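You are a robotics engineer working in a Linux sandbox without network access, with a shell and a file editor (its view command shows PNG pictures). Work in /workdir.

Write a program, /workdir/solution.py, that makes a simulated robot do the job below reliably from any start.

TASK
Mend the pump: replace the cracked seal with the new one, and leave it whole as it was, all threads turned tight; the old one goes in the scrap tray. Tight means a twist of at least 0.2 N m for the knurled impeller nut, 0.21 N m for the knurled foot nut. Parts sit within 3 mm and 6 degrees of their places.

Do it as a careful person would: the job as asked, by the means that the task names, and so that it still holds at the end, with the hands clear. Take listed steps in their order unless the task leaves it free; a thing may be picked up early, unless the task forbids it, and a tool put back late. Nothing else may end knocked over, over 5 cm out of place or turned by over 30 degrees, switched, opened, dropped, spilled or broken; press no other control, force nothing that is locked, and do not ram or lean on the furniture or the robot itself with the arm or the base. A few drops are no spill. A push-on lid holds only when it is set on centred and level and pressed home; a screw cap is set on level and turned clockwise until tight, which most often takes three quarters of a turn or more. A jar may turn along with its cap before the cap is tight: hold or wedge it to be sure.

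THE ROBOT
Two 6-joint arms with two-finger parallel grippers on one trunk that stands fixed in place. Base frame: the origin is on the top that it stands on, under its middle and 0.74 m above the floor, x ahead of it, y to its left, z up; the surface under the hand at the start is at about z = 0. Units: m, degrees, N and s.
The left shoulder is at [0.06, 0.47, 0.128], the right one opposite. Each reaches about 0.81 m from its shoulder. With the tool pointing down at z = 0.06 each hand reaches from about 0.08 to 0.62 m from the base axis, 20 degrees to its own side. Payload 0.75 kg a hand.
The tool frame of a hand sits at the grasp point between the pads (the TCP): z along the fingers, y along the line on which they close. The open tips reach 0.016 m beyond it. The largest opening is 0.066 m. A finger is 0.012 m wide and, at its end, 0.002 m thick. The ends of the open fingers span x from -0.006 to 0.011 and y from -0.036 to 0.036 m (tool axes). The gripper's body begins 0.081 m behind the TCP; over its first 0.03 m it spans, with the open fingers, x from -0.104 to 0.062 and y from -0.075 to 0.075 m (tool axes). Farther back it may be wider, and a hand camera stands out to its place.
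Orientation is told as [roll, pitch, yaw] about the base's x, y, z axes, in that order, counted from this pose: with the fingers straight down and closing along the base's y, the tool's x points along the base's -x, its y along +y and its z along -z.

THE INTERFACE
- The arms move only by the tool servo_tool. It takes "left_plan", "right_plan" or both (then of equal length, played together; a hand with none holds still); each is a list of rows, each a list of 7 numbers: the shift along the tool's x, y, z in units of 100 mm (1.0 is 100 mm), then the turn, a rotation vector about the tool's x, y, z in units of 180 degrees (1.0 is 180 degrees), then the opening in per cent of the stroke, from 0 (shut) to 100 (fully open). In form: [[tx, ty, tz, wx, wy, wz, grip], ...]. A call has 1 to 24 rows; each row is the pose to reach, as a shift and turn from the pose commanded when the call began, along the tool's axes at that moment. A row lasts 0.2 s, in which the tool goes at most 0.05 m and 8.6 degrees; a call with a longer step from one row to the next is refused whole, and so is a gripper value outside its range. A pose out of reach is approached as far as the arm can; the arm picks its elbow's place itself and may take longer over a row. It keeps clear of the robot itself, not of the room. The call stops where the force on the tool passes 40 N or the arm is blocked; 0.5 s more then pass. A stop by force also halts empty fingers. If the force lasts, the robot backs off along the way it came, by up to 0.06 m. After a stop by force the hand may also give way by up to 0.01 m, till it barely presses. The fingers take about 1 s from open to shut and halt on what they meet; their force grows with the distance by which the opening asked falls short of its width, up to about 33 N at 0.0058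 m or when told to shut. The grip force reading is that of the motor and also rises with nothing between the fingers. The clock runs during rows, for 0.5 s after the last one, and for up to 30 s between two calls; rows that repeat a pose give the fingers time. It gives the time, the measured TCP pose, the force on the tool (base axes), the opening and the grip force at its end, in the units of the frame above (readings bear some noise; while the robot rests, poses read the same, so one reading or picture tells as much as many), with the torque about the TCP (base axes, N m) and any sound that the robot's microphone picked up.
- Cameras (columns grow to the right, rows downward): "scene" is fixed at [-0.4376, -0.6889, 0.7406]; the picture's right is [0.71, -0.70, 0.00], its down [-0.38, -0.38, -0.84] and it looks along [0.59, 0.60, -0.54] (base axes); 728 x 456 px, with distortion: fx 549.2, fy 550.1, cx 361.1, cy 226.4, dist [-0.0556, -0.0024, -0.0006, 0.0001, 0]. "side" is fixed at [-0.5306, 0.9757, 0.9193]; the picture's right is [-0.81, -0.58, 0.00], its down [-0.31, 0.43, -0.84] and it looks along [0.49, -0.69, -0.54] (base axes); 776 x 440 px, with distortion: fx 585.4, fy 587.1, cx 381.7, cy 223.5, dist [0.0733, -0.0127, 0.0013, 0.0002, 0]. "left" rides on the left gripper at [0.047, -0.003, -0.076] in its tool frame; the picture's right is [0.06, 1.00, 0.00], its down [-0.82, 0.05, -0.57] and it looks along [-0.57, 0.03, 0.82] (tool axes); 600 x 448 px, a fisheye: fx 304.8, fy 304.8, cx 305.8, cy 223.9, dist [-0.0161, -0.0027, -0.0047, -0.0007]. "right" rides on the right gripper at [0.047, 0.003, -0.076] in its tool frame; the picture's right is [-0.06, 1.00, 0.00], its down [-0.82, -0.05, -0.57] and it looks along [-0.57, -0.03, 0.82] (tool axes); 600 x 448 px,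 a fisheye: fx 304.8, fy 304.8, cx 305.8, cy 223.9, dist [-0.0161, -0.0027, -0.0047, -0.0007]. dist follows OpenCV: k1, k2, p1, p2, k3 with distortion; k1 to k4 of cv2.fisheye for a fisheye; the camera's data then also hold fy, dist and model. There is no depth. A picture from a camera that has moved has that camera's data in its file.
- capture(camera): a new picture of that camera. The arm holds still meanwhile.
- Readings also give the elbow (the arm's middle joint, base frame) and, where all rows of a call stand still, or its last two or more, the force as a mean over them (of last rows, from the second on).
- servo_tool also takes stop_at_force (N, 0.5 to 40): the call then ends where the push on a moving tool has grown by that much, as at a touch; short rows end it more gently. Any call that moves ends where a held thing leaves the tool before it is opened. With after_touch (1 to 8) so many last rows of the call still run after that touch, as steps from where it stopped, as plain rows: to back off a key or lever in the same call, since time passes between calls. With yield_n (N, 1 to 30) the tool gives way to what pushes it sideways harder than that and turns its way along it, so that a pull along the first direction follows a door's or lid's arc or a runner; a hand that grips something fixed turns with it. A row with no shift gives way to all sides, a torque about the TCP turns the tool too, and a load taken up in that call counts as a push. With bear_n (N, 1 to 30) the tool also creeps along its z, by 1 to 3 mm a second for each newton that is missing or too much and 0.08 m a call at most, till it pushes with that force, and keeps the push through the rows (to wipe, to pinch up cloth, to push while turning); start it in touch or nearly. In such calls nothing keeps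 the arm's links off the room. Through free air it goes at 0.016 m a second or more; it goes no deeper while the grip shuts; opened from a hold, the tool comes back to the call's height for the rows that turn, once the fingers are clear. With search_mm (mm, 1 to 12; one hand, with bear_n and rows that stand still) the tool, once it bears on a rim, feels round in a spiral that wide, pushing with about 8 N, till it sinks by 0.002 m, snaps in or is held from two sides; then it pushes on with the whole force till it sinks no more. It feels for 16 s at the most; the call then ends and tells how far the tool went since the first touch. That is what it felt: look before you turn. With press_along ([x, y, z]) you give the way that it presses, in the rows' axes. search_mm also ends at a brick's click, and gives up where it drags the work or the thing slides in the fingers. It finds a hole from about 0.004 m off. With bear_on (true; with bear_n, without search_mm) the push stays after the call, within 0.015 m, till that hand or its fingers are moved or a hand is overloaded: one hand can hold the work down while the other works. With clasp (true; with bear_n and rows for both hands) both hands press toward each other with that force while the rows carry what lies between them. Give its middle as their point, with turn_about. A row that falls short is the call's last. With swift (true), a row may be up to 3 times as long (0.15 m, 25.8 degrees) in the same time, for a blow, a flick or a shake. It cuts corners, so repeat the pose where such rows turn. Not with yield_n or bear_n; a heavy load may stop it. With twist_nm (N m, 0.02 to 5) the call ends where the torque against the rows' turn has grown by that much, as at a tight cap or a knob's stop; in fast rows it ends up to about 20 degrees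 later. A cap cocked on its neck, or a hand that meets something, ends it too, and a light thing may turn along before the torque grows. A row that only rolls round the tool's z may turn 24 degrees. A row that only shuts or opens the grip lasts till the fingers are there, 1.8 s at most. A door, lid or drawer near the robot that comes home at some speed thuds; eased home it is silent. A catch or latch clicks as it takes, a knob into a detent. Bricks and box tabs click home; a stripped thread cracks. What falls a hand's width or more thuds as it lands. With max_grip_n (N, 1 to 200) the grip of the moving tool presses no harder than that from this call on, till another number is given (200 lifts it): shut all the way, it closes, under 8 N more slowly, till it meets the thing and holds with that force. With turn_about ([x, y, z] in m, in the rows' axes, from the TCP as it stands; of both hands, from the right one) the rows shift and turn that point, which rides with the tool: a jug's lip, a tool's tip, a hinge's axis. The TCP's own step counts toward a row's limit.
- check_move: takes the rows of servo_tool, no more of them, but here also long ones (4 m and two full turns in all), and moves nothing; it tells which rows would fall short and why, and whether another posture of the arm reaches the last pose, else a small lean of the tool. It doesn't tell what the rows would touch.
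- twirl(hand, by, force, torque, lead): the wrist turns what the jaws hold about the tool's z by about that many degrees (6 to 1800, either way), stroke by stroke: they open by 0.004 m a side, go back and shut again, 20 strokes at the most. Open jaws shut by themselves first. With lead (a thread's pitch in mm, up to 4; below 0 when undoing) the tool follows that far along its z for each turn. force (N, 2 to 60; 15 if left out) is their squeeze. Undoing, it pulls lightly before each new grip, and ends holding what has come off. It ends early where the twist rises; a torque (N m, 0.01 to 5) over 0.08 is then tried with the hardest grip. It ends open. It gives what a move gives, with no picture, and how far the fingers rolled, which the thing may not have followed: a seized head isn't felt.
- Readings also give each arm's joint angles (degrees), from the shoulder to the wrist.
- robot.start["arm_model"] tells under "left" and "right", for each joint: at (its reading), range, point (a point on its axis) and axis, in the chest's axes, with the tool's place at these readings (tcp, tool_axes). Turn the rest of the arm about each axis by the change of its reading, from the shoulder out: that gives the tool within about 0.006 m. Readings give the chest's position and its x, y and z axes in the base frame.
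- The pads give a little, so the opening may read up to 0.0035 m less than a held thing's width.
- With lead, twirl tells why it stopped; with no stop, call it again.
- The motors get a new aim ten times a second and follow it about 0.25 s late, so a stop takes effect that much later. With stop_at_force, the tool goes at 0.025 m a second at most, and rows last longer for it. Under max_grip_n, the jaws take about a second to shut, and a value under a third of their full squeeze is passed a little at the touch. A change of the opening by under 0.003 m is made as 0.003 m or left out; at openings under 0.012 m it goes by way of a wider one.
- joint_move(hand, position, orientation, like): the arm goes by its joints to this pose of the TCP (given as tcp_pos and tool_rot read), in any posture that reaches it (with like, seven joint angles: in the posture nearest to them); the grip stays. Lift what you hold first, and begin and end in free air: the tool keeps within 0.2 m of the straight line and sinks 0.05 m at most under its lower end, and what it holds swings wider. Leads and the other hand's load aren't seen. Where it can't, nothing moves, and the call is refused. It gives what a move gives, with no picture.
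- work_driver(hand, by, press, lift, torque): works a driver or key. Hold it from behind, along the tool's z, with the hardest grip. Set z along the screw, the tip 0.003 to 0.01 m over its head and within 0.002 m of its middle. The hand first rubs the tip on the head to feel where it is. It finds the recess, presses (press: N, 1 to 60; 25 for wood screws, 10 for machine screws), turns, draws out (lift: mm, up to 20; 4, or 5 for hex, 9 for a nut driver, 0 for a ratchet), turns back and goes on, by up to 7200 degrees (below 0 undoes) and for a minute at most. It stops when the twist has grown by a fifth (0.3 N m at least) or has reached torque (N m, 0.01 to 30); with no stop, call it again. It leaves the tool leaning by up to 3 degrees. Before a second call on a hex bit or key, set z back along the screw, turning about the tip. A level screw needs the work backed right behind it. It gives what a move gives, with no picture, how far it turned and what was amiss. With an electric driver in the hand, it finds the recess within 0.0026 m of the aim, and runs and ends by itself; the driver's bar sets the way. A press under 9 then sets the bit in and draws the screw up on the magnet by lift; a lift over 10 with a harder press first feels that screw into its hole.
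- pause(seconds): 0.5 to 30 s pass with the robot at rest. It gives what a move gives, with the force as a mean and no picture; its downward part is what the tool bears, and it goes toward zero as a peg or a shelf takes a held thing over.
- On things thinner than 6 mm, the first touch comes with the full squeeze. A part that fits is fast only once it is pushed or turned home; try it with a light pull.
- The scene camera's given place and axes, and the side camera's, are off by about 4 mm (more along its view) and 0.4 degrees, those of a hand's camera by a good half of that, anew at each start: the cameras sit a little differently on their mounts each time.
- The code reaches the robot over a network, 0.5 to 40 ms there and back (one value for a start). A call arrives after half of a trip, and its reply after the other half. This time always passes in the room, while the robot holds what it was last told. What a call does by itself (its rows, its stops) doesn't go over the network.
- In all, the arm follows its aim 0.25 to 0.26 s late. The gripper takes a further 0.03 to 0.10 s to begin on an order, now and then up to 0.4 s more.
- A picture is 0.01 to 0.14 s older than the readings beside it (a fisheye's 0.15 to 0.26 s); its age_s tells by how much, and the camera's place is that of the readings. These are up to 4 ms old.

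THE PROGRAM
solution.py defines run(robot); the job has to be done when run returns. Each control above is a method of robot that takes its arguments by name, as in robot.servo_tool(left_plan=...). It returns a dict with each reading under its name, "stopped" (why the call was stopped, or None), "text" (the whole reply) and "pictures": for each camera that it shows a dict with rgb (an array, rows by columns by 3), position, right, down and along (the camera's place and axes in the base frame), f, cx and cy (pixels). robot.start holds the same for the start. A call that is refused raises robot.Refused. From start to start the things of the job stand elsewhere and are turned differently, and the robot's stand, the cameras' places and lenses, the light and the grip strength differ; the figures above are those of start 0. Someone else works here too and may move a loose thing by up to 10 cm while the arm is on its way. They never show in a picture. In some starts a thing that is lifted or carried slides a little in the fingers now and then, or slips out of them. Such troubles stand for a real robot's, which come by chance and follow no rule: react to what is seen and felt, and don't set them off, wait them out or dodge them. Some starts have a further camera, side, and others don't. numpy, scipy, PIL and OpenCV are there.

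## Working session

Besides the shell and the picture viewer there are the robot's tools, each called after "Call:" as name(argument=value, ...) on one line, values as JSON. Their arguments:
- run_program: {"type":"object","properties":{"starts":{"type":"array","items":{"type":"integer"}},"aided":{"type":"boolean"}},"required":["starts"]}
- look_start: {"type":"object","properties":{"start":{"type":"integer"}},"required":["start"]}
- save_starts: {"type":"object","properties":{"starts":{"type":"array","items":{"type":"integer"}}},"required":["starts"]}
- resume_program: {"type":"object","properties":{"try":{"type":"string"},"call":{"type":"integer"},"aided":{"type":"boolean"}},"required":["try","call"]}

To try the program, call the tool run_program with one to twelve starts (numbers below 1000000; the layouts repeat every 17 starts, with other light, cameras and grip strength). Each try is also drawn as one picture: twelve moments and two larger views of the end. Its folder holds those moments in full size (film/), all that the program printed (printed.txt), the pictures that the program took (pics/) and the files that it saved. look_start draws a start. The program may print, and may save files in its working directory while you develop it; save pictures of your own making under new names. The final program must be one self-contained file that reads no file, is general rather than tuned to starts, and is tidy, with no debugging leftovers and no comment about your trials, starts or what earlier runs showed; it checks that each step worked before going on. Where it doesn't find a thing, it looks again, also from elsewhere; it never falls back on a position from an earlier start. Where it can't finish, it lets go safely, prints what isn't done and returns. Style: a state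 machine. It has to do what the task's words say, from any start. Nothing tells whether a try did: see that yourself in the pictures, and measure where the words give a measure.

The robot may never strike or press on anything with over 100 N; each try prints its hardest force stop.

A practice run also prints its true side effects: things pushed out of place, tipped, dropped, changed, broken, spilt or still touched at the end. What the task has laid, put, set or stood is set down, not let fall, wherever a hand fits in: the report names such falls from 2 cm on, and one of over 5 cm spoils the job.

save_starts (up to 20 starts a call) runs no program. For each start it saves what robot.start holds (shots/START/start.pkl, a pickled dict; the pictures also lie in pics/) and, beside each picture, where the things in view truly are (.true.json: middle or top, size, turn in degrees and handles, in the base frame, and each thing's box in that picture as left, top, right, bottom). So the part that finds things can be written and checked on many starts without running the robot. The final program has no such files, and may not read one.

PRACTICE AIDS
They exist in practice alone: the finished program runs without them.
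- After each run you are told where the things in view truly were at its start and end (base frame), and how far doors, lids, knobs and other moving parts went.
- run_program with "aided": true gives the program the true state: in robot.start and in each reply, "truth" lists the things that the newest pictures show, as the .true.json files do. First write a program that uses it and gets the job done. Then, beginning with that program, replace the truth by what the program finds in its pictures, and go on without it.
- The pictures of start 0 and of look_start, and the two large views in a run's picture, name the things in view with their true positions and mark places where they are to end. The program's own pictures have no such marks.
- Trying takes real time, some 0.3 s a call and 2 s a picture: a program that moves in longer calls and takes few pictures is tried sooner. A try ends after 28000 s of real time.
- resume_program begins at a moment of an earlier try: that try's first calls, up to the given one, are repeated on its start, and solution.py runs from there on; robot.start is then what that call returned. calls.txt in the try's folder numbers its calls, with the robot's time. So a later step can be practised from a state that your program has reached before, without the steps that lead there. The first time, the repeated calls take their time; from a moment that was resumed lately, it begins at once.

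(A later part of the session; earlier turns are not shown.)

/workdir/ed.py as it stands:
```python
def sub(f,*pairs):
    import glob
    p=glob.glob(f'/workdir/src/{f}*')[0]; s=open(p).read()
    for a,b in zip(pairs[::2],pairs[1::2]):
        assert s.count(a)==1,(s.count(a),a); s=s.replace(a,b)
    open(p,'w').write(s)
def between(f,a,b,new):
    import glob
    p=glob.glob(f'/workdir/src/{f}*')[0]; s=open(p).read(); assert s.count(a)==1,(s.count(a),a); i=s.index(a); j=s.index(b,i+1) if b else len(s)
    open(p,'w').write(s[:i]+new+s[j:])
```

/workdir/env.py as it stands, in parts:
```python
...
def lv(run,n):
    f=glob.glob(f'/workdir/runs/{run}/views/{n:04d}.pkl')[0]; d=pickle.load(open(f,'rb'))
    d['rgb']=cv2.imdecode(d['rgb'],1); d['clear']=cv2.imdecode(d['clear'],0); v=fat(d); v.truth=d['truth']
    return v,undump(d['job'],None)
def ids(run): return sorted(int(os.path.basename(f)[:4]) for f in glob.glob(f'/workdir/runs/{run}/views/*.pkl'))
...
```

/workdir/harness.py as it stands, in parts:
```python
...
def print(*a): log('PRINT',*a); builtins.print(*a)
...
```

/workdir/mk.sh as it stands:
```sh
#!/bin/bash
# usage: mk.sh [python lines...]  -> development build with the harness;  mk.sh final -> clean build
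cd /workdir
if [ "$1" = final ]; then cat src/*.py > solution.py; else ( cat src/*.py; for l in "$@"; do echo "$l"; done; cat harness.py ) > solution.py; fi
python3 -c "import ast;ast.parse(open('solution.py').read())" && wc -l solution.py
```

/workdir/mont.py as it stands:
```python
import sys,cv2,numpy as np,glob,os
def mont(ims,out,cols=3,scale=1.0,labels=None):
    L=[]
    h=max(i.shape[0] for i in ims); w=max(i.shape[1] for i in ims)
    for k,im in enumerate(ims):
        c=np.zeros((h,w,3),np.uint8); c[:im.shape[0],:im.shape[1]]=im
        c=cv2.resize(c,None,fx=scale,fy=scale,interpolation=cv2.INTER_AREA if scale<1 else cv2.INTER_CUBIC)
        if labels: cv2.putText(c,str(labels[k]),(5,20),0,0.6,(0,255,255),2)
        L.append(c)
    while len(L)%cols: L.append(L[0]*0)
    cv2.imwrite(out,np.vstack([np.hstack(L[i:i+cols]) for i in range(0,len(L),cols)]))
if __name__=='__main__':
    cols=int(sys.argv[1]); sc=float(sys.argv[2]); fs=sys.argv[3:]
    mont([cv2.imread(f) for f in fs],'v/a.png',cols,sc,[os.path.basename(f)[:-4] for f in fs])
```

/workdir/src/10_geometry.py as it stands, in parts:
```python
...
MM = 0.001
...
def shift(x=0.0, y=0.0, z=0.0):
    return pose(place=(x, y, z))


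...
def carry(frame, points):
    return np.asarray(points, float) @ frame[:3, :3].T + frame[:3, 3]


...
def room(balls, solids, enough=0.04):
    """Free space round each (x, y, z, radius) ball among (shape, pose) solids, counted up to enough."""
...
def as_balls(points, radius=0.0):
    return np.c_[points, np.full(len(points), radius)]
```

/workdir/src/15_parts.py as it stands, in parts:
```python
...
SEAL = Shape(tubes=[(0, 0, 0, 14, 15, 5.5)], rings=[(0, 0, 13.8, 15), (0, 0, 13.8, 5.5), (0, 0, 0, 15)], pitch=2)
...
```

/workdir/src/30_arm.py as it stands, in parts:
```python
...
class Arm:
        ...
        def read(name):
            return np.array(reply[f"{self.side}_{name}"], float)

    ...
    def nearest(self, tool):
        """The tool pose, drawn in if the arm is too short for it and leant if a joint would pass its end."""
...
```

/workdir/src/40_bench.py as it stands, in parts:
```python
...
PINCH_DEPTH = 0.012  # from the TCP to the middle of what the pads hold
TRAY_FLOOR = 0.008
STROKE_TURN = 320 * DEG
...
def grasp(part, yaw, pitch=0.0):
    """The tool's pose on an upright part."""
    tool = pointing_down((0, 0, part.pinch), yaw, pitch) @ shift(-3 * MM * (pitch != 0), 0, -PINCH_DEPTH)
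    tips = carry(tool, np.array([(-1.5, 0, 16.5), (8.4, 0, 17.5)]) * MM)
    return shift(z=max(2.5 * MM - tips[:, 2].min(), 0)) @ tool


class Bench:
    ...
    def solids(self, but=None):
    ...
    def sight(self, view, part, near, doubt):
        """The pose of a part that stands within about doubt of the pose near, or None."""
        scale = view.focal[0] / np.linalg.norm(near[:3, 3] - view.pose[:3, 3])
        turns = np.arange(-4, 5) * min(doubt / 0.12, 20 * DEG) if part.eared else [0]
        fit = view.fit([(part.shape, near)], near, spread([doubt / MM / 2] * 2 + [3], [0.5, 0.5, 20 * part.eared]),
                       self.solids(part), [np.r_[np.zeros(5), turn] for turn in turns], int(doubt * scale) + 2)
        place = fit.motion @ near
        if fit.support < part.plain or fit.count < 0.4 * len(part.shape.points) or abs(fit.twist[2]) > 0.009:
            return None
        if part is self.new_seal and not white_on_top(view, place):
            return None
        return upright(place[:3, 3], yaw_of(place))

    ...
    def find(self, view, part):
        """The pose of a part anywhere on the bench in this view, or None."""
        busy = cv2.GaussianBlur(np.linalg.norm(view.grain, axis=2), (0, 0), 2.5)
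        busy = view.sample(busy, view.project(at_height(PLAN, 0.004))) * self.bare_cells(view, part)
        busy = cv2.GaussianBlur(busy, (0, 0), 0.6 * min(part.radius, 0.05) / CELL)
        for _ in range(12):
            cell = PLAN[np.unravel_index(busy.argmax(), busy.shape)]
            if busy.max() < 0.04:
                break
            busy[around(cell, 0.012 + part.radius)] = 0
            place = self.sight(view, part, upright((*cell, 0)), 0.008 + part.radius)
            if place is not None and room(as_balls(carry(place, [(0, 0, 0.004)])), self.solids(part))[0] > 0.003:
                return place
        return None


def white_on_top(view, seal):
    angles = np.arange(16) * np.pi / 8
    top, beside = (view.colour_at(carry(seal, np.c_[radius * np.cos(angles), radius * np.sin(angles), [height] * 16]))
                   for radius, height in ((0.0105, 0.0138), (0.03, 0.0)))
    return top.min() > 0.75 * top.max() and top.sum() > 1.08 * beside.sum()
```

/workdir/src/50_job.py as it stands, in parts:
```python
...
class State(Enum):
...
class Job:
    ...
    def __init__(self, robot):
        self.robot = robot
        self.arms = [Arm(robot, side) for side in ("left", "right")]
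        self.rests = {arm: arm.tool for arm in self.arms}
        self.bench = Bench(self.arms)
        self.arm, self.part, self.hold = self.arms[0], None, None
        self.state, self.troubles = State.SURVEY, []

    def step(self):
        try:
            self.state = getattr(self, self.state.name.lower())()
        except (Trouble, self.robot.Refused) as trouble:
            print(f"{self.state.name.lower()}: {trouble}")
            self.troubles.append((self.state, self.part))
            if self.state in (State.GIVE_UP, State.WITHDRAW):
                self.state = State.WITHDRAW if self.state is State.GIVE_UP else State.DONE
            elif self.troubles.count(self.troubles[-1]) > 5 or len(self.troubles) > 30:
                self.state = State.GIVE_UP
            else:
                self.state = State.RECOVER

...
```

```bash
cd /workdir && grep -E "==|FOUND|ERR|PRINT|!!|CRASH" runs/019_start34/log.txt | cut -c1-170 | head -48; awk '$1>=440 && $1<=560' runs/019_start34/log.txt | cut -c1-150; cat runs/019_start43/log.txt | head -30 | cut -c1-150
```

```text
   0      0 == SURVEY None [0s]
  70     92   FOUND pump (array([101.9,  99.5,   0.3]), np.float64(-0.3))
  70     92   FOUND tray (array([  65.4, -169.2,    0. ]), np.float64(178.1))
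  70     92   FOUND leaflet (array([337.3, 302. ,   0. ]), np.float64(-96.0))
  70     92   FOUND seal (array([134.9, -19.5,   1.6]), np.float64(-0.0))
  70     92   ERR left [-0.3  0.1 -0.3  0.7 -1.2  1. ] 0.7 -1.5 3.6 -0.3 0.0 -0.0 [0. 0. 0.] 0.0
  70     92   ERR right [-0.3  0.3 -0.6  1.2  3.8 -2.2] 2.2 2.7 -1.3 -0.2 -0.0 0.2 [16.7 -0.1  0.4] -0.3
  70     92 == UNSCREW foot nut [96s]
 114    178 == PARK foot nut [168s]
 129    195 == UNSCREW foot nut [186s]
 170    275 == PARK foot nut [258s]
 187    296 == LIFT_OFF strainer [279s]
 196    307 == PARK strainer [288s]
 211    322 == LIFT_OFF spacer [304s]
 224    336 == PARK spacer [313s]
 239    354 == LIFT_OFF spacer [330s]
 248    368 == PARK spacer [338s]
 264    383 == LIFT_OFF suction plate [353s]
 273    394 == PARK suction plate [361s]
 288    409 == UNSCREW impeller nut [380s]
 329    488 == PARK impeller nut [448s]
 345    506 == LIFT_OFF impeller [467s]
 354    516 == PARK impeller [475s]
 368    529 == LIFT_OFF cracked seal [490s]
 378    539 == PARK cracked seal [499s]
 394    554 == FETCH cracked seal [520s]
 410    573 == SCRAP cracked seal [535s]
 412    576    !! servo_tool stopped in row 7 (right hand): the held thing left the tool; the commanded pose is now the measured one
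 412    576 PRINT scrap: stopped in row 7 (right hand): the held thing left the tool; the commanded pose is now the measured one
 412    576 == RECOVER cracked seal [538s]
 415    580 == SEARCH cracked seal [541s]
 419    586 == FETCH cracked seal [547s]
 430    600 == SCRAP cracked seal [559s]
 448    619 == FETCH new seal [578s]
 454    629 PRINT fetch: the new seal is not where it was
 454    629 == RECOVER new seal [585s]
 456    631 == SEARCH new seal [586s]
 540    775 PRINT search: the new seal is nowhere to be seen
 540    775 == RECOVER new seal [688s]
 542    778 == SEARCH new seal [689s]
 614    898 PRINT search: the new seal is nowhere to be seen
 614    898 == RECOVER new seal [776s]
 616    900 == SEARCH new seal [777s]
 690   1029 PRINT search: the new seal is nowhere to be seen
 690   1029 == RECOVER new seal [863s]
 692   1031 == SEARCH new seal [864s]
 771   1176 PRINT search: the new seal is nowhere to be seen
 771   1176 == RECOVER new seal [956s]
 440    612     settle 0.5 1.1 0.7 0.1 -0.4 0.5
 441    613     push -0.6 0.2 -0.4 -0.1 0.2 -0.2 z 32.5 F [0.6 0.7 2.8]
 442    614     push 0.3 0.2 -0.4 -0.3 -0.2 -0.2 z 30.4 F [0.  0.5 4.1]
 443    615     push -0.7 0.8 0.7 0.0 0.1 0.1 z 29.3 F [0.9 2.8 3.9]
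 444    616     push -0.7 1.2 2.1 0.2 0.1 0.1 z 28.5 F [-1.1  1.9 11. ]
 446    618     push 0.2 1.7 1.5 0.4 -0.0 -0.0 z 74.9 F [-0.4  1.7 -6.3]
 448    619   look right [  64. -164.   75.] rolled 4 tilt 12
 448    619     fit ['SEAL'] sup 0.84 n 96 1.0 0.2 0.4 -0.2 0.0 0.0
 448    619 == FETCH new seal [578s]
 454    629   look left [136. -26.  71.] rolled 18 tilt 12
 454    629     fit ['SEAL'] sup 0.26 n 97 22.9 15.9 0.4 0.0 0.0 0.0
 454    629 PRINT fetch: the new seal is not where it was
 454    629 == RECOVER new seal [585s]
 456    631     push 0.2 -0.8 -5.2 0.5 0.1 -0.2 z 95.6 F [ 0.2 -2.3 -4.5]
 456    631 == SEARCH new seal [586s]
 460    635   look left [130.  -4. 145.] rolled 1 tilt 1
 460    635     find new seal 460 None
 466    642   look left [270. -19. 145.] rolled 95 tilt 15
 466    642     find new seal 466 None
 473    656   look right [ 55. -69. 148.] rolled -89 tilt 2
 473    656     find new seal 473 None
 480    673   look left [ -7. 101. 190.] rolled 154 tilt 15
 480    673     find new seal 480 None
 486    686   look right [ 226. -272.  152.] rolled -44 tilt 1
 486    686     find new seal 486 None
 491    696   look left [210. 193. 143.] rolled 50 tilt 1
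 491    696     find new seal 491 None
 497    705   look left [372. -49. 142.] rolled -92 tilt 14
 497    705     find new seal 497 None
 503    714   look right [ -41. -292.  149.] rolled 106 tilt 2
 503    714     find new seal 503 None
 507    721   look right [394.   2. 179.] rolled -91 tilt 15
 507    721     find new seal 507 None
 512    730   look right [-54. -88. 227.] rolled 157 tilt 16
 512    730     find new seal 512 None
 517    737   look left [172. 294. 153.] rolled -49 tilt 1
 517    737     find new seal 517 None
 521    744   look left [ 41. 284. 149.] rolled 51 tilt 15
 521    744     find new seal 521 None
 526    753   look right [ 189. -387.  151.] rolled 7 tilt 1
 526    753     find new seal 526 None
 530    758   look right [173. -10. 146.] rolled 97 tilt 1
 530    758     find new seal 530 None
 535    766   look left [ 26. 202. 154.] rolled -95 tilt 1
 535    766     find new seal 535 None
 540    775   look right [ 490. -101.  148.] rolled 157 tilt 15
 540    775     find new seal 540 None
 540    775 PRINT search: the new seal is nowhere to be seen
 540    775 == RECOVER new seal [688s]
 542    778     push -0.7 0.2 -1.1 0.1 0.2 -0.1 z 177.4 F [-10.7  -9.8  -5.6]
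 542    778 == SEARCH new seal [689s]
 547    786   look right [130. -67. 153.] rolled 4 tilt 0
 547    786     find new seal 547 None
 551    792   look right [219.  -8. 151.] rolled 97 tilt 0
 551    792     find new seal 551 None
 556    801   look left [-32. 135. 148.] rolled -96 tilt 15
 556    801     find new seal 556 None
   0      0 == SURVEY None [0s]
   6      5   look left [219. 189. 322.] rolled 0 tilt 0
   6      5     fit [] sup 0.95 n 96 1.6 -3.1 0.1 0.3 -0.0 0.2
   9      8   look left [219. 189. 322.] rolled 0 tilt 0
   9      8     fit [] sup 0.94 n 96 0.1 0.0 -0.4 0.1 -0.0 0.1
  11      9   look left [219. 189. 322.] rolled 0 tilt 0
  11      9 PRINT survey: the left arm does not reach [0.279 0.077 0.323]
  11      9   FOUND pump None
  11      9   FOUND tray None
  11      9   FOUND leaflet None
  11      9   FOUND seal None
  11      9   ERR left [0. 0. 0. 0. 0. 0.] 2.3 1.5 1.3 0.1 0.4 0.0 [0. 0. 0.] 0.0
  11      9   ERR right [0. 0. 0. 0. 0. 0.] 0.0 0.0 0.0 0.0 0.0 0.0 [0. 0. 0.] 0.0
  11      9 == RECOVER None [13s]
  13     11 PRINT recover: the left arm does not reach [0.279 0.077 0.323]
  13     11 == RECOVER None [15s]
  15     13 PRINT recover: the left arm does not reach [0.279 0.077 0.323]
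  15     13 == RECOVER None [18s]
  17     14 PRINT recover: the left arm does not reach [0.279 0.077 0.323]
  17     14 == RECOVER None [20s]
  19     16 PRINT recover: the left arm does not reach [0.279 0.077 0.323]
  19     16 == RECOVER None [22s]
  21     18 PRINT recover: the left arm does not reach [0.279 0.077 0.323]
  21     18 == RECOVER None [24s]
  23     20 PRINT recover: the left arm does not reach [0.279 0.077 0.323]
  23     20 == GIVE_UP None [25s]
  23     20 == WITHDRAW None [25s]
  23     20 PRINT UNDONE 2 troubles 7 t 20 real 25
```

```bash
cd /workdir && awk '$1>=394 && $1<=432' runs/019_start34/log.txt | cut -c1-150; sed -n '405,420p' runs/019_start34/calls.txt | cut -c1-200; cat > l5.py <<'E'
exec(open('env.py').read())
run=sys.argv[1]; ns=eval(sys.argv[2])
ims=[lv(run,n)[0].rgb[:,:,::-1] for n in ns]
mont(ims,'v/a.png',int(sys.argv[3]) if len(sys.argv)>3 else 3,float(sys.argv[4]) if len(sys.argv)>4 else 1.0,ns)
E
python3 l5.py 019_start34 "[404,419,473,547]" 2 1.2 || python3 -c "
exec(open('env.py').read()); print(ids('019_start34')[40:70])"
```

```text
 394    554   look left [ 89. -47.  59.] rolled -28 tilt 4
 394    554     fit ['SEAL'] sup 0.87 n 104 0.8 -3.0 0.9 -0.1 -0.0 -0.0
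 394    554 == FETCH cracked seal [520s]
 400    565   look right [ 89. -59.  54.] rolled 144 tilt 3
 400    565     fit ['SEAL'] sup 0.87 n 104 0.2 0.4 1.0 -0.1 -0.0 -0.0
 403    566   look right [ 91. -47.  49.] rolled 144 tilt 1
 403    566     fit ['SEAL'] sup 0.81 n 104 0.0 0.0 -0.1 -0.1 0.0 -0.0
 408    571     settle 0.7 1.8 0.8 0.1 -0.1 0.4
 409    572     shut w 26.7 z 23.5 grip 32.9 [ 0.4  7.8 -0.3]
 410    573     push 1.0 -2.4 -1.5 -0.4 -0.0 0.2 z 47.0 F [ 0.3  1.  -8. ]
 410    573 == SCRAP cracked seal [535s]
 412    576    !! servo_tool stopped in row 7 (right hand): the held thing left the tool; the commanded pose is now the measured one
 412    576 PRINT scrap: stopped in row 7 (right hand): the held thing left the tool; the commanded pose is now the measured one
 412    576 == RECOVER cracked seal [538s]
 415    580     push -0.1 1.1 8.4 1.0 0.2 -0.1 z 155.9 F [-1.   3.1 -3.4]
 415    580 == SEARCH cracked seal [541s]
 419    586   look right [ 80. -89. 150.] rolled 4 tilt 1
 419    586     find cracked seal 419 [134. -19.   2.]
 419    586 == FETCH cracked seal [547s]
 424    595   look right [135. -22.  74.] rolled 160 tilt 12
 424    595     fit ['SEAL'] sup 0.91 n 100 0.4 -0.3 0.2 0.0 0.0 -0.0
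 427    596   look right [137. -21.  47.] rolled 160 tilt 12
 427    596     fit ['SEAL'] sup 0.84 n 100 0.0 -0.1 -0.0 -0.0 -0.0 -0.0
 428    598     settle -0.2 -0.3 -1.0 0.4 0.0 0.1
 429    599     shut w 28.8 z 20.8 grip 32.9 [ 1.3  0.  -0.2]
 430    600     push 0.4 -0.4 -0.5 -0.2 -0.1 0.4 z 45.2 F [ 0.1  0.  -7.5]
 430    600 == SCRAP cracked seal [559s]
405 568.3 s servo_tool
406 569.2 s servo_tool
407 570.1 s servo_tool
408 571.0 s servo_tool
409 572.4 s servo_tool
410 573.3 s servo_tool
411 574.0 s servo_tool
412 576.3 s servo_tool
413 577.3 s pause
414 579.0 s servo_tool
415 580.1 s servo_tool
416 581.7 s servo_tool
417 584.9 s servo_tool
418 585.9 s pause
419 585.9 s capture
420 587.9 s servo_tool
[294, 335, 345, 351, 359, 368, 374, 383, 394, 400, 403, 419, 424, 427, 434, 438, 448, 454, 460, 466, 473, 480, 486, 491, 497, 503, 507, 512, 517, 521]Traceback (most recent call last):
  File "/workdir/l5.py", line 3, in <module>
    ims=[lv(run,n)[0].rgb[:,:,::-1] for n in ns]
         ~~^^^^^^^
  File "<string>", line 19, in lv
IndexError: list index out of range
```

```bash
cd /workdir && python3 l5.py 019_start34 "[403,419,473,547]" 2 1.3
```

```text
(no output)
```

View /workdir/v/a.png

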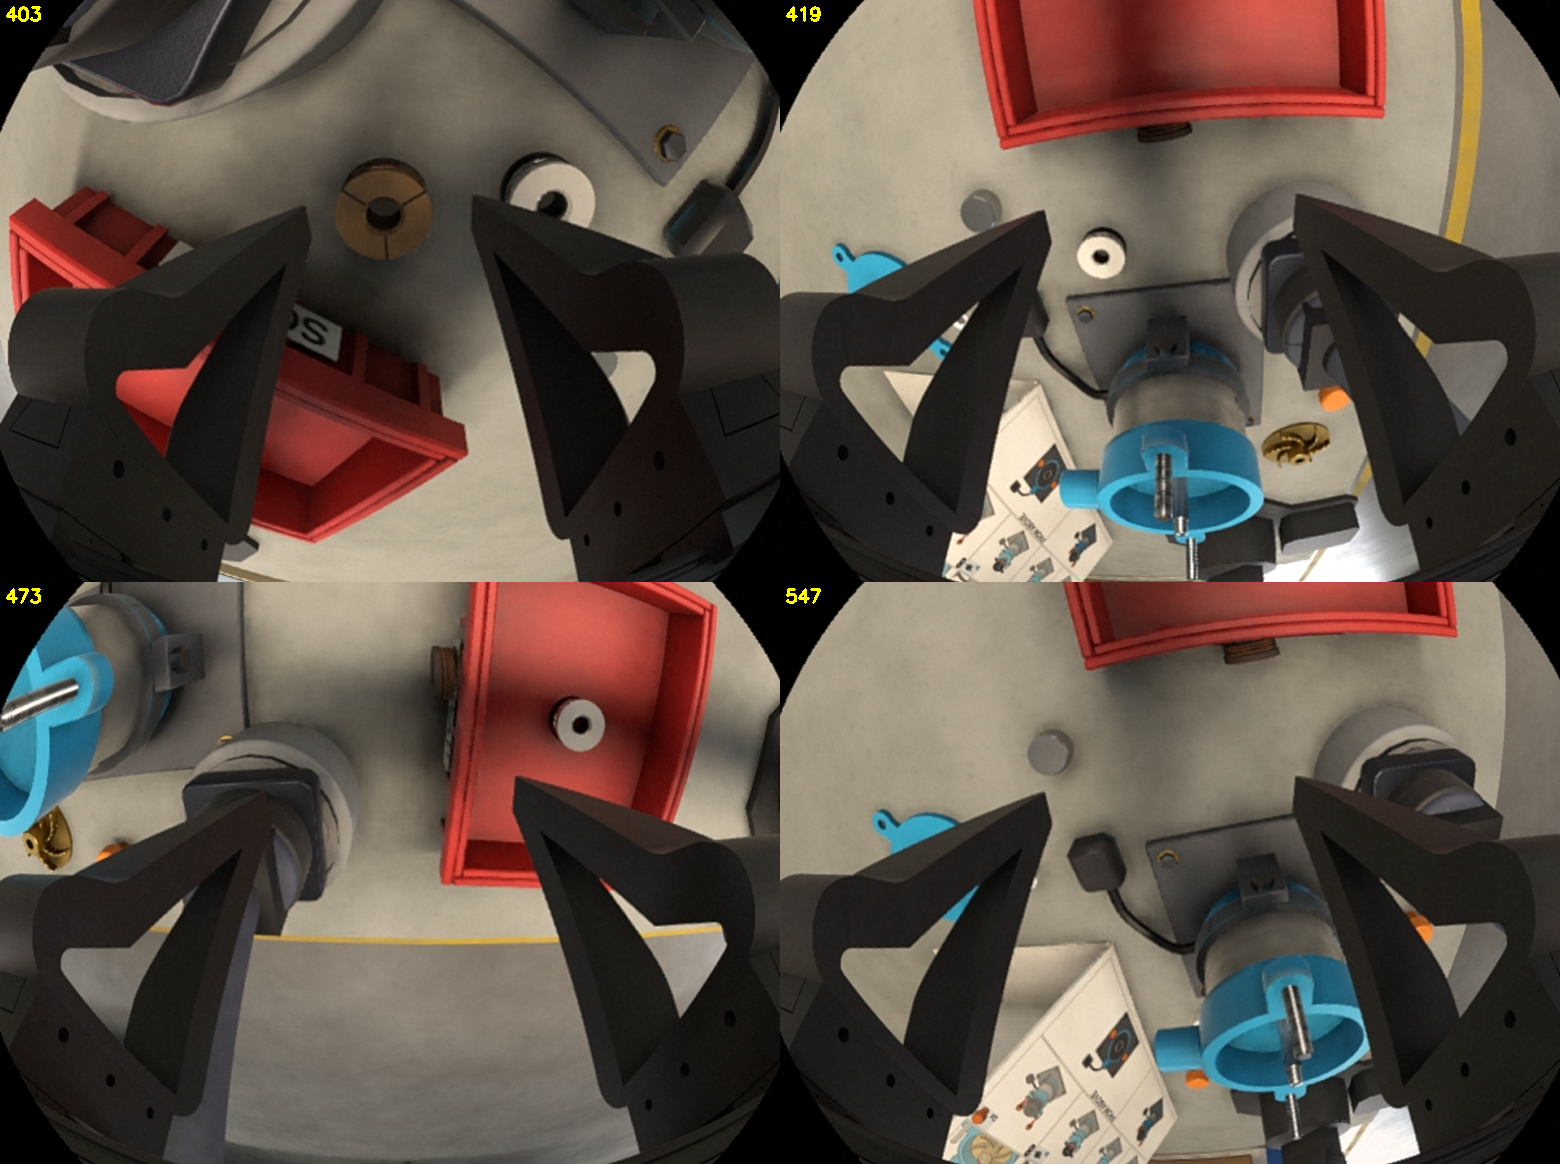

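```bash
cd /workdir && for r in 019_start34 018_start18 018_start30; do echo $r; grep -E "== (PARK|FIT|SCRAP)|hold" -B2 runs/$r/log.txt | grep -E "== (PARK|FIT|SCRAP)|hold|fit \[" | grep -A3 "==" | grep -v "^--" | awk '/==/{printf "\n%s %s %s | ", $4,$5,$6; n=0; next} {n++; if(n==1||n==3){$1="";$2=""; printf "%s |", $0}}' | cut -c1-170; echo; done
```

```text
019_start34

PARK foot nut |   fit ['FOOT_NUT'] sup 0.78 n 128 -1.1 0.2 0.7 -0.1 0.3 -0.0 |  hold [-1.5 0.3 29.7] tilt 0.5 |
PARK foot nut |   fit ['FOOT_NUT'] sup 0.80 n 127 -1.3 -0.1 1.4 -0.1 0.9 0.0 |  hold [-0.9 -0.1 31.4] tilt 0.7 |
PARK strainer [288s] |   fit ['STRAINER'] sup 0.69 n 144 1.1 -0.0 0.0 -0.1 -0.3 -0.2 |  hold [ 0.4 0. 43.5] tilt 0.4 |
PARK spacer [313s] |   fit ['SPACER'] sup 0.72 n 98 1.3 -0.1 1.2 0.1 -0.1 0.0 |  hold [ 0.8 -0.1 20.4] tilt 0.2 |
PARK spacer [338s] |   fit ['SPACER'] sup 0.60 n 97 0.4 -0.1 -0.5 -0.0 -0.5 0.0 |  hold [ 0.1 -0.1 19.2] tilt 0.5 |
PARK suction plate |   fit ['PLATE'] sup 0.91 n 241 0.6 -0.0 -0.4 -0.1 0.2 -0.2 |  hold [ 0.6 -0. 26.2] tilt 0.1 |
PARK impeller nut |   fit ['IMPELLER_NUT'] sup 0.72 n 115 -1.2 -0.2 -0.4 -0.2 1.2 0.0 |  hold [-1.2 -0.2 19.2] tilt 0.8 |
PARK impeller [475s] |   fit ['IMPELLER'] sup 0.90 n 134 0.1 -0.1 -0.1 0.1 -0.2 0.0 |  hold [-0.2 -0.1 32.9] tilt 0.1 |
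PARK cracked seal |   fit ['SEAL'] sup 0.76 n 103 -0.5 0.0 0.1 0.0 -2.5 0.0 |  hold [-1. -0. 20.8] tilt 2.6 |
SCRAP cracked seal | 
SCRAP cracked seal |   fit ['SEAL'] sup 0.74 n 96 0.8 0.0 -0.5 -0.0 -0.7 -0.0 |  hold [ 2.2 0. 19.5] tilt 13.1 |

018_start18

PARK foot nut |   fit ['FOOT_NUT'] sup 0.84 n 126 0.1 0.0 1.2 0.1 0.7 -0.0 |  hold [ 0.7 -0. 30.8] tilt 1.0 |
PARK foot nut |   fit ['FOOT_NUT'] sup 0.83 n 127 -1.0 -0.1 1.0 -0.2 1.6 0.0 |  hold [-0. -0. 31.8] tilt 1.1 |
PARK strainer [233s] |   fit ['STRAINER'] sup 0.84 n 147 -0.7 -0.0 0.0 -0.0 -0.4 0.4 |  hold [-0.1 0. 45.4] tilt 0.2 |
PARK spacer [256s] |   fit ['SPACER'] sup 0.79 n 98 -0.7 -0.1 -0.4 -0.0 0.0 -0.0 |  hold [-0.9 -0.1 21.1] tilt 0.5 |
PARK spacer [280s] |   fit ['SPACER'] sup 0.72 n 98 -1.1 0.0 0.2 0.3 0.3 -0.0 |  hold [-0.1 -0. 19.7] tilt 0.6 |
PARK suction plate |   fit ['PLATE'] sup 0.94 n 243 -0.6 0.0 -0.3 0.1 0.0 0.0 |  hold [ 0. 0. 28.] tilt 0.2 |
PARK impeller nut |   fit ['IMPELLER_NUT'] sup 0.83 n 115 -0.9 0.0 0.4 -0.1 0.6 -0.0 |  hold [-0.1 0. 20.2] tilt 0.5 |
PARK impeller [404s] |   fit ['IMPELLER'] sup 0.94 n 134 -0.5 -0.0 -0.0 0.1 -0.2 0.0 |  hold [-0.7 -0.1 34.1] tilt 0.3 |
SCRAP cracked seal |   fit ['SEAL'] sup 0.73 n 100 -1.3 -0.4 -0.6 -0.1 -0.2 0.0 |  hold [-1.9 -0.4 19.5] tilt 0.7 |
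FIT new seal |   fit ['SEAL'] sup 0.80 n 98 -1.7 -0.2 -0.1 0.1 -4.0 0.0 |  hold [-2. -0.3 19. ] tilt 3.6 |
FIT impeller [489s] |   fit ['IMPELLER'] sup 0.93 n 134 0.3 -0.0 -0.3 0.0 0.2 -0.0 |  hold [ 0.6 -0. 30.9] tilt 0.2 |
FIT impeller [511s] |   fit ['IMPELLER'] sup 0.93 n 134 -0.0 -0.0 0.0 0.0 -0.1 -0.0 |  hold [ 0.6 -0.1 30.9] tilt 0.1 |
FIT impeller nut |   fit ['IMPELLER_NUT'] sup 0.83 n 115 -0.7 0.0 0.2 0.1 0.3 -0.0 |  hold [-0.6 0. 20.8] tilt 0.5 |

018_start30

PARK foot nut |   fit ['FOOT_NUT'] sup 0.82 n 127 0.4 -0.1 1.6 -0.2 1.6 0.0 |  hold [ 0.9 -0. 33.7] tilt 1.4 |
PARK foot nut |   fit ['FOOT_NUT'] sup 0.85 n 126 0.1 0.1 2.2 -0.2 1.2 0.0 |  hold [ 1.6 0.2 32.2] tilt 1.4 |
PARK strainer [235s] |   fit ['STRAINER'] sup 0.84 n 148 -0.7 0.2 3.2 0.1 -0.5 3.8 |  hold [-0.7 0.1 46.8] tilt 0.3 |
PARK spacer [258s] |   fit ['SPACER'] sup 0.69 n 98 0.2 0.1 1.0 0.1 0.5 -0.0 |  hold [-0. 0.1 19.8] tilt 0.5 |
PARK spacer [277s] |   fit ['SPACER'] sup 0.66 n 93 -1.0 0.3 0.4 0.2 0.6 -0.0 |  hold [-0.9 0.3 19.6] tilt 0.6 |
PARK spacer [290s] |   fit ['SPACER'] sup 0.71 n 93 -0.1 -0.2 -2.1 -0.2 0.2 0.0 |  hold [-1. 0.1 17.4] tilt 0.8 |
PARK spacer [302s] |   fit ['SPACER'] sup 0.66 n 89 0.1 0.1 -0.2 0.2 0.6 -0.0 |  hold [-0.8 0.2 17.2] tilt 1.3 |
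PARK spacer [314s] |   fit ['SPACER'] sup 0.70 n 89 0.1 -0.0 -0.1 -0.0 -0.0 0.0 |  hold [-0.7 0.2 17.1] tilt 1.3 |
PARK spacer [325s] |   fit ['SPACER'] sup 0.63 n 89 -0.0 0.0 0.0 0.0 0.0 -0.0 |  hold [-0.7 0.2 17.2] tilt 1.4 |
PARK suction plate |   fit ['PLATE'] sup 0.90 n 242 -0.0 0.2 0.1 -0.0 0.1 0.1 |  hold [-0.1 0.2 25.2] tilt 0.5 |
PARK impeller nut |   fit ['IMPELLER_NUT'] sup 0.70 n 115 0.3 0.1 3.7 0.0 0.9 0.0 |  hold [ 2.1 0.1 22.6] tilt 1.6 |
PARK impeller [454s] |   fit ['IMPELLER'] sup 0.86 n 133 -1.3 0.2 -0.3 -0.2 0.1 -0.0 |  hold [-1.5 0.3 32.7] tilt 0.1 |
PARK cracked seal |   fit ['SEAL'] sup 0.66 n 99 -1.8 0.3 -0.3 -0.2 -2.3 -0.0 |  hold [-2.8 0.3 18.4] tilt 2.8 |
SCRAP cracked seal |   fit ['SEAL'] sup 0.70 n 99 -1.0 0.3 -0.2 -0.1 -0.3 -0.0 |  hold [-1. 0.3 22.3] tilt 0.5 |
```

```bash
cd /workdir && grep -E "push" runs/019_start34/log.txt | awk '$1<400' | cut -c1-120 | head -90
```

```text
 108    167     push 0.0 -0.1 -6.0 0.5 0.1 0.1 z 184.0 F [ -1.7  11.6 -25.1]
 113    177     push 0.2 -0.1 -0.8 0.0 0.0 0.6 z 190.1 F [-0.1 -2.2 -5.6]
 114    178     push 0.1 0.4 -0.5 -0.0 -0.1 0.2 z 201.6 F [ 0.5 -1.5 -5.5]
 121    188     push 0.4 0.4 -0.9 0.3 -0.0 -0.0 z 33.8 F [ 1.1 -0.2  5.1]
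 122    189     push -0.4 -0.3 -0.9 -0.1 0.2 -0.1 z 31.7 F [ 0.3 -1.2  5.1]
 123    190     push 0.2 0.2 0.1 -0.3 -0.2 -0.0 z 30.5 F [1.6 0.2 4.2]
 124    191     push 0.3 0.2 1.0 0.2 -0.3 0.1 z 29.1 F [ 1.8 -0.2  4.7]
 125    192     push 0.2 -0.4 2.2 -0.3 -0.2 -0.0 z 28.2 F [-3.6  2.6 22.8]
 127    194     push -0.3 -0.6 3.5 -0.6 -0.4 -0.0 z 76.8 F [ 0.2  0.1 -6.2]
 163    263     push -0.1 -0.0 -5.9 0.0 0.1 -0.1 z 184.0 F [  0.1   1.1 -24.3]
 169    274     push -0.0 0.1 0.5 0.3 0.1 0.3 z 192.2 F [-0.3  2.7 -5.5]
 170    275     push 0.2 -0.3 -2.4 0.2 0.1 -0.0 z 201.8 F [ 1.2 -1.5 -4.5]
 179    289     push 0.1 -0.5 0.2 -0.4 -0.2 -0.4 z 35.0 F [ 0.4 -1.4  4.5]
 180    290     push -1.1 -0.3 1.1 -0.2 0.0 0.4 z 33.7 F [-1.1 -0.5  4.3]
 181    291     push -2.1 -0.1 0.4 0.0 0.3 -0.1 z 30.8 F [-1.6 -0.9  4.4]
 182    292     push -2.0 -0.2 2.2 0.0 0.2 -0.2 z 30.4 F [-1.4  0.6  8.3]
 183    293     push -2.0 -0.4 4.3 -0.1 0.2 -0.1 z 30.3 F [-0.3  1.5 17.9]
 185    295     push -0.5 -2.8 1.0 -0.2 -0.2 -0.3 z 76.5 F [ 0.1 -0.3 -6.9]
 196    307     push -0.4 -0.6 -2.2 -0.2 0.0 0.0 z 195.6 F [ 0.1 -0.5 -7.2]
 204    316     push -1.2 -0.6 0.6 -0.0 0.1 -0.2 z 48.1 F [-0.1 -1.4  5. ]
 205    317     push -1.0 -0.1 -0.4 -0.2 -0.0 -0.7 z 44.9 F [-1.2 -1.   4.9]
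 206    318     push -1.1 0.3 0.0 0.2 0.1 -0.1 z 43.2 F [-1.5  2.4  6.5]
 207    318     push -0.9 -0.2 1.9 0.1 0.0 0.3 z 42.8 F [-0.7  0.7 11.7]
 209    321     push -0.4 -1.4 3.9 -0.7 -0.3 -0.0 z 91.8 F [ 1.4 -1.5 -5.6]
 224    336     push 0.3 -3.1 0.2 -0.3 -0.0 0.0 z 187.7 F [-0.2 -1.1 -6.4]
 231    347     push -0.1 0.4 -0.4 0.2 0.3 -0.2 z 25.6 F [-0.4 -0.4  4.4]
 232    348     push 0.3 -0.4 -0.5 -0.2 0.1 0.0 z 23.4 F [ 0.2 -1.8  3. ]
 233    349     push -0.2 0.6 -0.1 -0.0 0.1 0.2 z 21.6 F [0.3 0.  3.9]
 234    350     push 0.1 0.6 0.9 -0.0 0.1 0.5 z 20.4 F [-0.7 -1.4 10.5]
 235    351     push 0.3 0.2 3.0 -0.2 0.1 0.6 z 20.3 F [-1.6  0.6 19.5]
 237    354     push 0.5 -1.3 2.5 -0.7 -0.0 0.5 z 67.8 F [-0.6 -0.8 -6.5]
 248    368     push 0.3 -1.2 1.6 -0.3 -0.0 -0.1 z 189.6 F [-0.1 -1.  -5.6]
 255    375     push -0.3 0.5 0.3 0.1 -0.1 -0.2 z 25.7 F [-1.1  3.2  2.8]
 256    376     push -1.5 0.4 -1.0 0.4 0.3 0.0 z 22.2 F [-3.2  4.6  2.7]
 257    377     push -1.1 0.5 1.0 0.3 0.2 -0.1 z 22.0 F [-2.   3.2  3.1]
 258    378     push 0.2 -0.4 2.0 0.0 0.2 0.0 z 20.8 F [ 1.  -1.4  2.9]
 259    379     push 0.9 -1.6 2.8 -0.6 -0.2 -0.1 z 19.4 F [ 3.  -4.7  9. ]
 260    380     push 1.1 -2.1 5.0 -0.7 -0.2 -0.1 z 19.4 F [ 2.3 -4.3 11.2]
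 262    382     push 0.2 -1.4 -2.8 -0.4 -0.0 -0.3 z 61.5 F [ 0.7 -0.9 -5.9]
 273    394     push 0.5 -0.9 -0.9 0.3 -0.1 -0.2 z 194.0 F [ 1.1 -3.7 -6.1]
 279    401     push 0.4 1.0 -0.9 0.2 -0.2 0.3 z 30.7 F [ 0.7 -3.3  2.2]
 280    402     push -0.2 -0.9 0.8 -0.3 -0.0 -0.2 z 30.3 F [-7.1 10.6 -0.9]
 281    403     push 0.9 0.2 -0.1 0.2 -0.2 0.1 z 27.1 F [-2.1  1.5  0.4]
 282    404     push -0.6 -0.2 1.8 0.0 0.2 0.1 z 26.9 F [ 0.1 -0.4  1.9]
 283    405     push -0.7 0.2 3.0 0.0 0.2 0.1 z 25.9 F [  5.9 -11.4   8.9]
 284    406     push -0.7 0.2 5.2 -0.2 0.1 0.1 z 25.9 F [ 4.6 -7.7 12.5]
 286    408     push -0.7 1.2 -1.9 0.2 0.1 0.0 z 69.8 F [ 0.7 -0.7 -5.9]
 323    477     push 0.1 -0.0 -5.9 0.0 0.0 0.2 z 160.5 F [  0.4   0.4 -21.7]
 328    487     push 0.2 0.4 -2.0 0.3 0.0 0.1 z 165.4 F [-0.1  0.1 -6.7]
 329    488     push -0.1 -0.3 -2.1 0.1 -0.0 0.1 z 175.3 F [ 0.5 -1.  -6. ]
 338    500     push -1.6 -0.9 0.6 -0.0 -0.1 -0.1 z 20.0 F [  4.7 -15.5  -1.4]
 339    501     push -1.5 -1.1 2.6 -0.2 0.0 -0.3 z 19.7 F [  1.6 -11.1   6.5]
 340    502     push -1.4 -1.2 4.8 -0.2 0.0 -0.3 z 19.7 F [-0.1 -1.8  5.9]
 341    503     push -1.1 -1.8 6.7 -0.5 -0.0 -0.2 z 19.4 F [  1.9 -10.5  10.4]
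 343    506     push 0.6 -1.1 -0.9 0.2 0.1 0.0 z 63.7 F [-0.1 -2.  -5.4]
 354    516     push 0.1 0.8 -2.9 0.4 0.1 -0.0 z 186.3 F [ 0.4 -1.9 -8.2]
 361    523     push 0.4 -0.7 -0.1 0.2 -0.1 0.2 z 36.8 F [ 0.6 -0.8  3. ]
 362    524     push 0.2 1.2 -0.7 0.0 0.1 0.2 z 34.1 F [-1.6 -4.  -0.4]
 363    524     push 0.4 -2.2 0.6 -0.6 0.0 0.1 z 33.1 F [ 1.3  3.3 -0.5]
 364    525     push 0.3 -2.3 2.6 -0.4 0.1 0.1 z 32.9 F [2.2 3.2 9.8]
 366    528     push 0.5 0.8 3.6 -0.3 0.1 0.2 z 81.6 F [-0.6 -0.2 -7.5]
 378    539     push -0.1 0.4 0.6 0.1 0.1 -0.1 z 177.6 F [ 0.7 -0.9 -5.6]
 386    547     push 0.1 0.3 -1.1 0.5 0.2 -0.2 z 25.2 F [  0.8 -11.8   0.4]
 387    548     push 0.1 -0.0 -2.5 -0.2 0.2 0.3 z 21.6 F [  1.7 -15.1   3.6]
 388    549     push 0.0 -0.1 -0.2 -0.2 0.2 0.2 z 21.7 F [0.6 7.  1.1]
 389    550     push 0.1 0.8 1.8 0.2 0.1 -0.0 z 21.6 F [-1.5 14.1 -0.3]
 390    551     push 0.0 -0.2 3.5 -0.2 0.1 0.1 z 21.0 F [ 0.7 -6.8 11.4]
 392    553     push -0.3 2.9 -7.4 1.0 0.2 -0.1 z 58.3 F [ 0.5 -4.5 -4.4]
```

```bash
cd /workdir && python3 - <<'E'
from ed import *
sub('40',"shift(-3 * MM * (pitch != 0), 0, -PINCH_DEPTH)","shift(-PAD_MIDDLE * (pitch != 0 or not part.tight), 0, -PINCH_DEPTH)",
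"TRAY_FLOOR = 0.008","PAD_MIDDLE = 0.0025  # how far beside the wrist's axis the pads have their middle\nTRAY_FLOOR = 0.008",
"if part is self.new_seal and not white_on_top(view, place):","if part.shape is SEAL and white_on_top(view, place) != (part is self.new_seal):",
"room(as_balls(carry(place, [(0, 0, 0.004)])), self.solids(part))[0] > 0.003","room(as_balls(carry(place, part.shape.cloud)), self.solids(part)).mean() > 0.005")
sub('50',"self.rests = {arm: arm.tool for arm in self.arms}","self.rests = {arm: arm.nearest(arm.tool) for arm in self.arms}",
"self.troubles.count(self.troubles[-1]) > 5 or","self.troubles.count(self.troubles[-1]) > (1 if self.state is State.SEARCH else 5) or")
E
./mk.sh
```

```text
1710 solution.py
```

Call:
run_program(starts=[43,48,36,39])

```text
start 43: the program ran to its end; ended at 385 s after 301 calls; force stops 1, the hardest at 155 N; side effects: none; picture: runs/020_start43/film.png
truly, at the start (base frame, m): new seal middle [0.091, 0.1, 0.007], turned 52.0 degrees; suction plate middle [0.145, 0.0, 0.134], turned -90.0 degrees; strainer basket middle [0.145, 0.0, 0.15], turned -90.0 degrees; stud spacer middle [0.145, 0.066, 0.137], turned -90.0 degrees; stud spacer middle [0.145, -0.066, 0.137], turned -90.0 degrees; knurled foot nut middle [0.145, 0.066, 0.161], turned -90.0 degrees; knurled foot nut middle [0.145, -0.066, 0.161], turned -90.0 degrees; scrap tray top [0.22, -0.26, 0.008], turned -90.0 degrees; drainage pump leaflet middle [0.479, 0.178, 0.133], turned -97.0 degrees; scrap tray middle [0.22, -0.26, 0.022], turned -90.0 degrees
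truly, at the end (base frame, m): new seal middle [0.091, 0.1, 0.007], turned 52.0 degrees; suction plate middle [0.145, 0.0, 0.134], turned -90.0 degrees; strainer basket middle [0.145, 0.0, 0.15], turned -90.0 degrees; stud spacer middle [0.145, 0.066, 0.137], turned -90.0 degrees; stud spacer middle [0.145, -0.066, 0.137], turned -90.0 degrees; knurled foot nut middle [0.145, 0.066, 0.161], turned -90.0 degrees; knurled foot nut middle [0.145, -0.066, 0.161], turned -90.0 degrees; scrap tray top [0.22, -0.26, 0.008], turned -90.0 degrees; scrap tray middle [0.22, -0.26, 0.022], turned -90.0 degrees; drainage pump leaflet middle [0.479, 0.178, 0.133], turned -97.0 degrees
survey: stopped in row 10 (right hand): the arm was blocked (hand on the other arm); the commanded pose is now the measured one
survey: stopped in row 10 (right hand): the arm was blocked (hand on the other arm); the commanded pose is now the measured one
survey: the left hand does not get a good view of the pump
survey: the left hand does not get a good view of the pump
survey: the left hand does not get a good view of the pump
survey: stopped in row 11 (left hand): the force on the tool passed its limit at 155 N (the readings are from after the stop) (hand on the other arm); the commanded pose is now the measured one
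UNDONE 2 troubles 6 t 385 real 379

start 48: the program ran to its end; ended at 1220 s after 938 calls; force stops 0; side effects: none; picture: runs/020_start48/film.png
truly, at the start (base frame, m): new seal middle [0.048, 0.132, 0.007], turned -8.0 degrees; suction plate middle [0.145, 0.1, 0.134], turned -90.0 degrees; strainer basket middle [0.145, 0.1, 0.15], turned -90.0 degrees; stud spacer middle [0.145, 0.166, 0.137], turned -90.0 degrees; stud spacer middle [0.145, 0.034, 0.137], turned -90.0 degrees; knurled foot nut middle [0.145, 0.166, 0.161], turned -90.0 degrees; knurled foot nut middle [0.145, 0.034, 0.161], turned -90.0 degrees; scrap tray top [0.22, -0.16, 0.008], turned -90.0 degrees; drainage pump leaflet middle [0.408, 0.295, 0.133], turned -96.0 degrees; scrap tray middle [0.22, -0.16, 0.022], turned -90.0 degrees
truly, at the end (base frame, m): new seal middle [0.145, 0.1, 0.103], turned -13.0 degrees; suction plate middle [0.146, 0.1, 0.134], turned -90.0 degrees; strainer basket middle [0.145, 0.1, 0.15], turned -90.0 degrees; stud spacer middle [0.146, 0.166, 0.137], turned -90.0 degrees; stud spacer middle [0.145, 0.035, 0.137], turned -88.0 degrees; knurled foot nut middle [0.145, 0.166, 0.161], turned -171.0 degrees; knurled foot nut middle [0.145, 0.034, 0.161], turned -40.0 degrees; cracked seal middle [0.22, -0.159, 0.015], turned 52.0 degrees; scrap tray top [0.22, -0.16, 0.008], turned -90.0 degrees; drainage pump leaflet middle [0.408, 0.295, 0.133], turned -96.0 degrees
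impeller nut: tightened to 0.36 N m
foot nut: tightened to 0.40 N m
foot nut: tightened to 0.47 N m
UNDONE 0 troubles 0 t 1220 real 1313

start 36: the program ran to its end; ended at 1323 s after 1027 calls; force stops 0; side effects: none; picture: runs/020_start36/film.png
truly, at the start (base frame, m): new seal middle [0.115, -0.084, 0.007], turned 142.0 degrees; suction plate middle [0.145, 0.05, 0.134], turned -90.0 degrees; strainer basket middle [0.145, 0.05, 0.15], turned -90.0 degrees; stud spacer middle [0.145, 0.116, 0.137], turned -90.0 degrees; stud spacer middle [0.145, -0.016, 0.137], turned -90.0 degrees; knurled foot nut middle [0.145, 0.116, 0.161], turned -90.0 degrees; knurled foot nut middle [0.145, -0.016, 0.161], turned -90.0 degrees; scrap tray top [0.22, -0.21, 0.008], turned -90.0 degrees; scrap tray middle [0.22, -0.21, 0.022], turned -90.0 degrees; drainage pump leaflet middle [0.587, 0.232, 0.133], turned -92.0 degrees
truly, at the end (base frame, m): new seal middle [0.145, 0.05, 0.103], turned 159.0 degrees; suction plate middle [0.144, 0.049, 0.134], turned -90.0 degrees; strainer basket middle [0.144, 0.049, 0.15], turned 90.0 degrees; stud spacer middle [0.144, 0.116, 0.137], turned -92.0 degrees; stud spacer middle [0.145, -0.016, 0.137], turned -89.0 degrees; knurled foot nut middle [0.145, 0.116, 0.161], turned -68.0 degrees; knurled foot nut middle [0.145, -0.016, 0.161], turned -36.0 degrees; cracked seal middle [0.222, -0.21, 0.015], turned 45.0 degrees; scrap tray top [0.22, -0.21, 0.008], turned -90.0 degrees; scrap tray middle [0.22, -0.21, 0.022], turned -90.0 degrees; drainage pump leaflet middle [0.587, 0.232, 0.133], turned -92.0 degrees
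fetch: the new seal is not where it was
impeller nut: tightened to 0.33 N m
foot nut: tightened to 0.34 N m
check: the foot nut does not sit in its place
foot nut: tightened to 0.34 N m
foot nut: tightened to 0.44 N m
UNDONE 0 troubles 2 t 1323 real 1415

start 39: the program ran to its end; ended at 358 s after 286 calls; force stops 0; side effects: none; picture: runs/020_start39/film.png
truly, at the start (base frame, m): new seal middle [0.124, 0.033, 0.007], turned 28.0 degrees; suction plate middle [0.145, 0.15, 0.134], turned -90.0 degrees; strainer basket middle [0.145, 0.15, 0.15], turned -90.0 degrees; stud spacer middle [0.145, 0.216, 0.137], turned -90.0 degrees; stud spacer middle [0.145, 0.084, 0.137], turned -90.0 degrees; knurled foot nut middle [0.145, 0.216, 0.161], turned -90.0 degrees; knurled foot nut middle [0.145, 0.084, 0.161], turned -90.0 degrees; scrap tray top [0.22, -0.11, 0.008], turned -90.0 degrees; drainage pump leaflet middle [0.547, 0.376, 0.133], turned -97.0 degrees
truly, at the end (base frame, m): new seal middle [0.124, 0.033, 0.007], turned 28.0 degrees; suction plate middle [0.145, 0.15, 0.134], turned -90.0 degrees; strainer basket middle [0.145, 0.15, 0.15], turned -90.0 degrees; stud spacer middle [0.145, 0.216, 0.137], turned -90.0 degrees; stud spacer middle [0.145, 0.084, 0.137], turned -90.0 degrees; knurled foot nut middle [0.145, 0.216, 0.161], turned -90.0 degrees; knurled foot nut middle [0.145, 0.084, 0.161], turned -90.0 degrees; scrap tray top [0.22, -0.11, 0.008], turned -90.0 degrees; drainage pump leaflet middle [0.547, 0.376, 0.133], turned -97.0 degrees
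survey: the left hand does not get a good view of the pump
survey: the left hand does not get a good view of the pump
survey: the left hand does not get a good view of the pump
survey: the left hand does not get a good view of the pump
survey: the left hand does not get a good view of the pump
survey: the left hand does not get a good view of the pump
UNDONE 2 troubles 6 t 358 real 352
```

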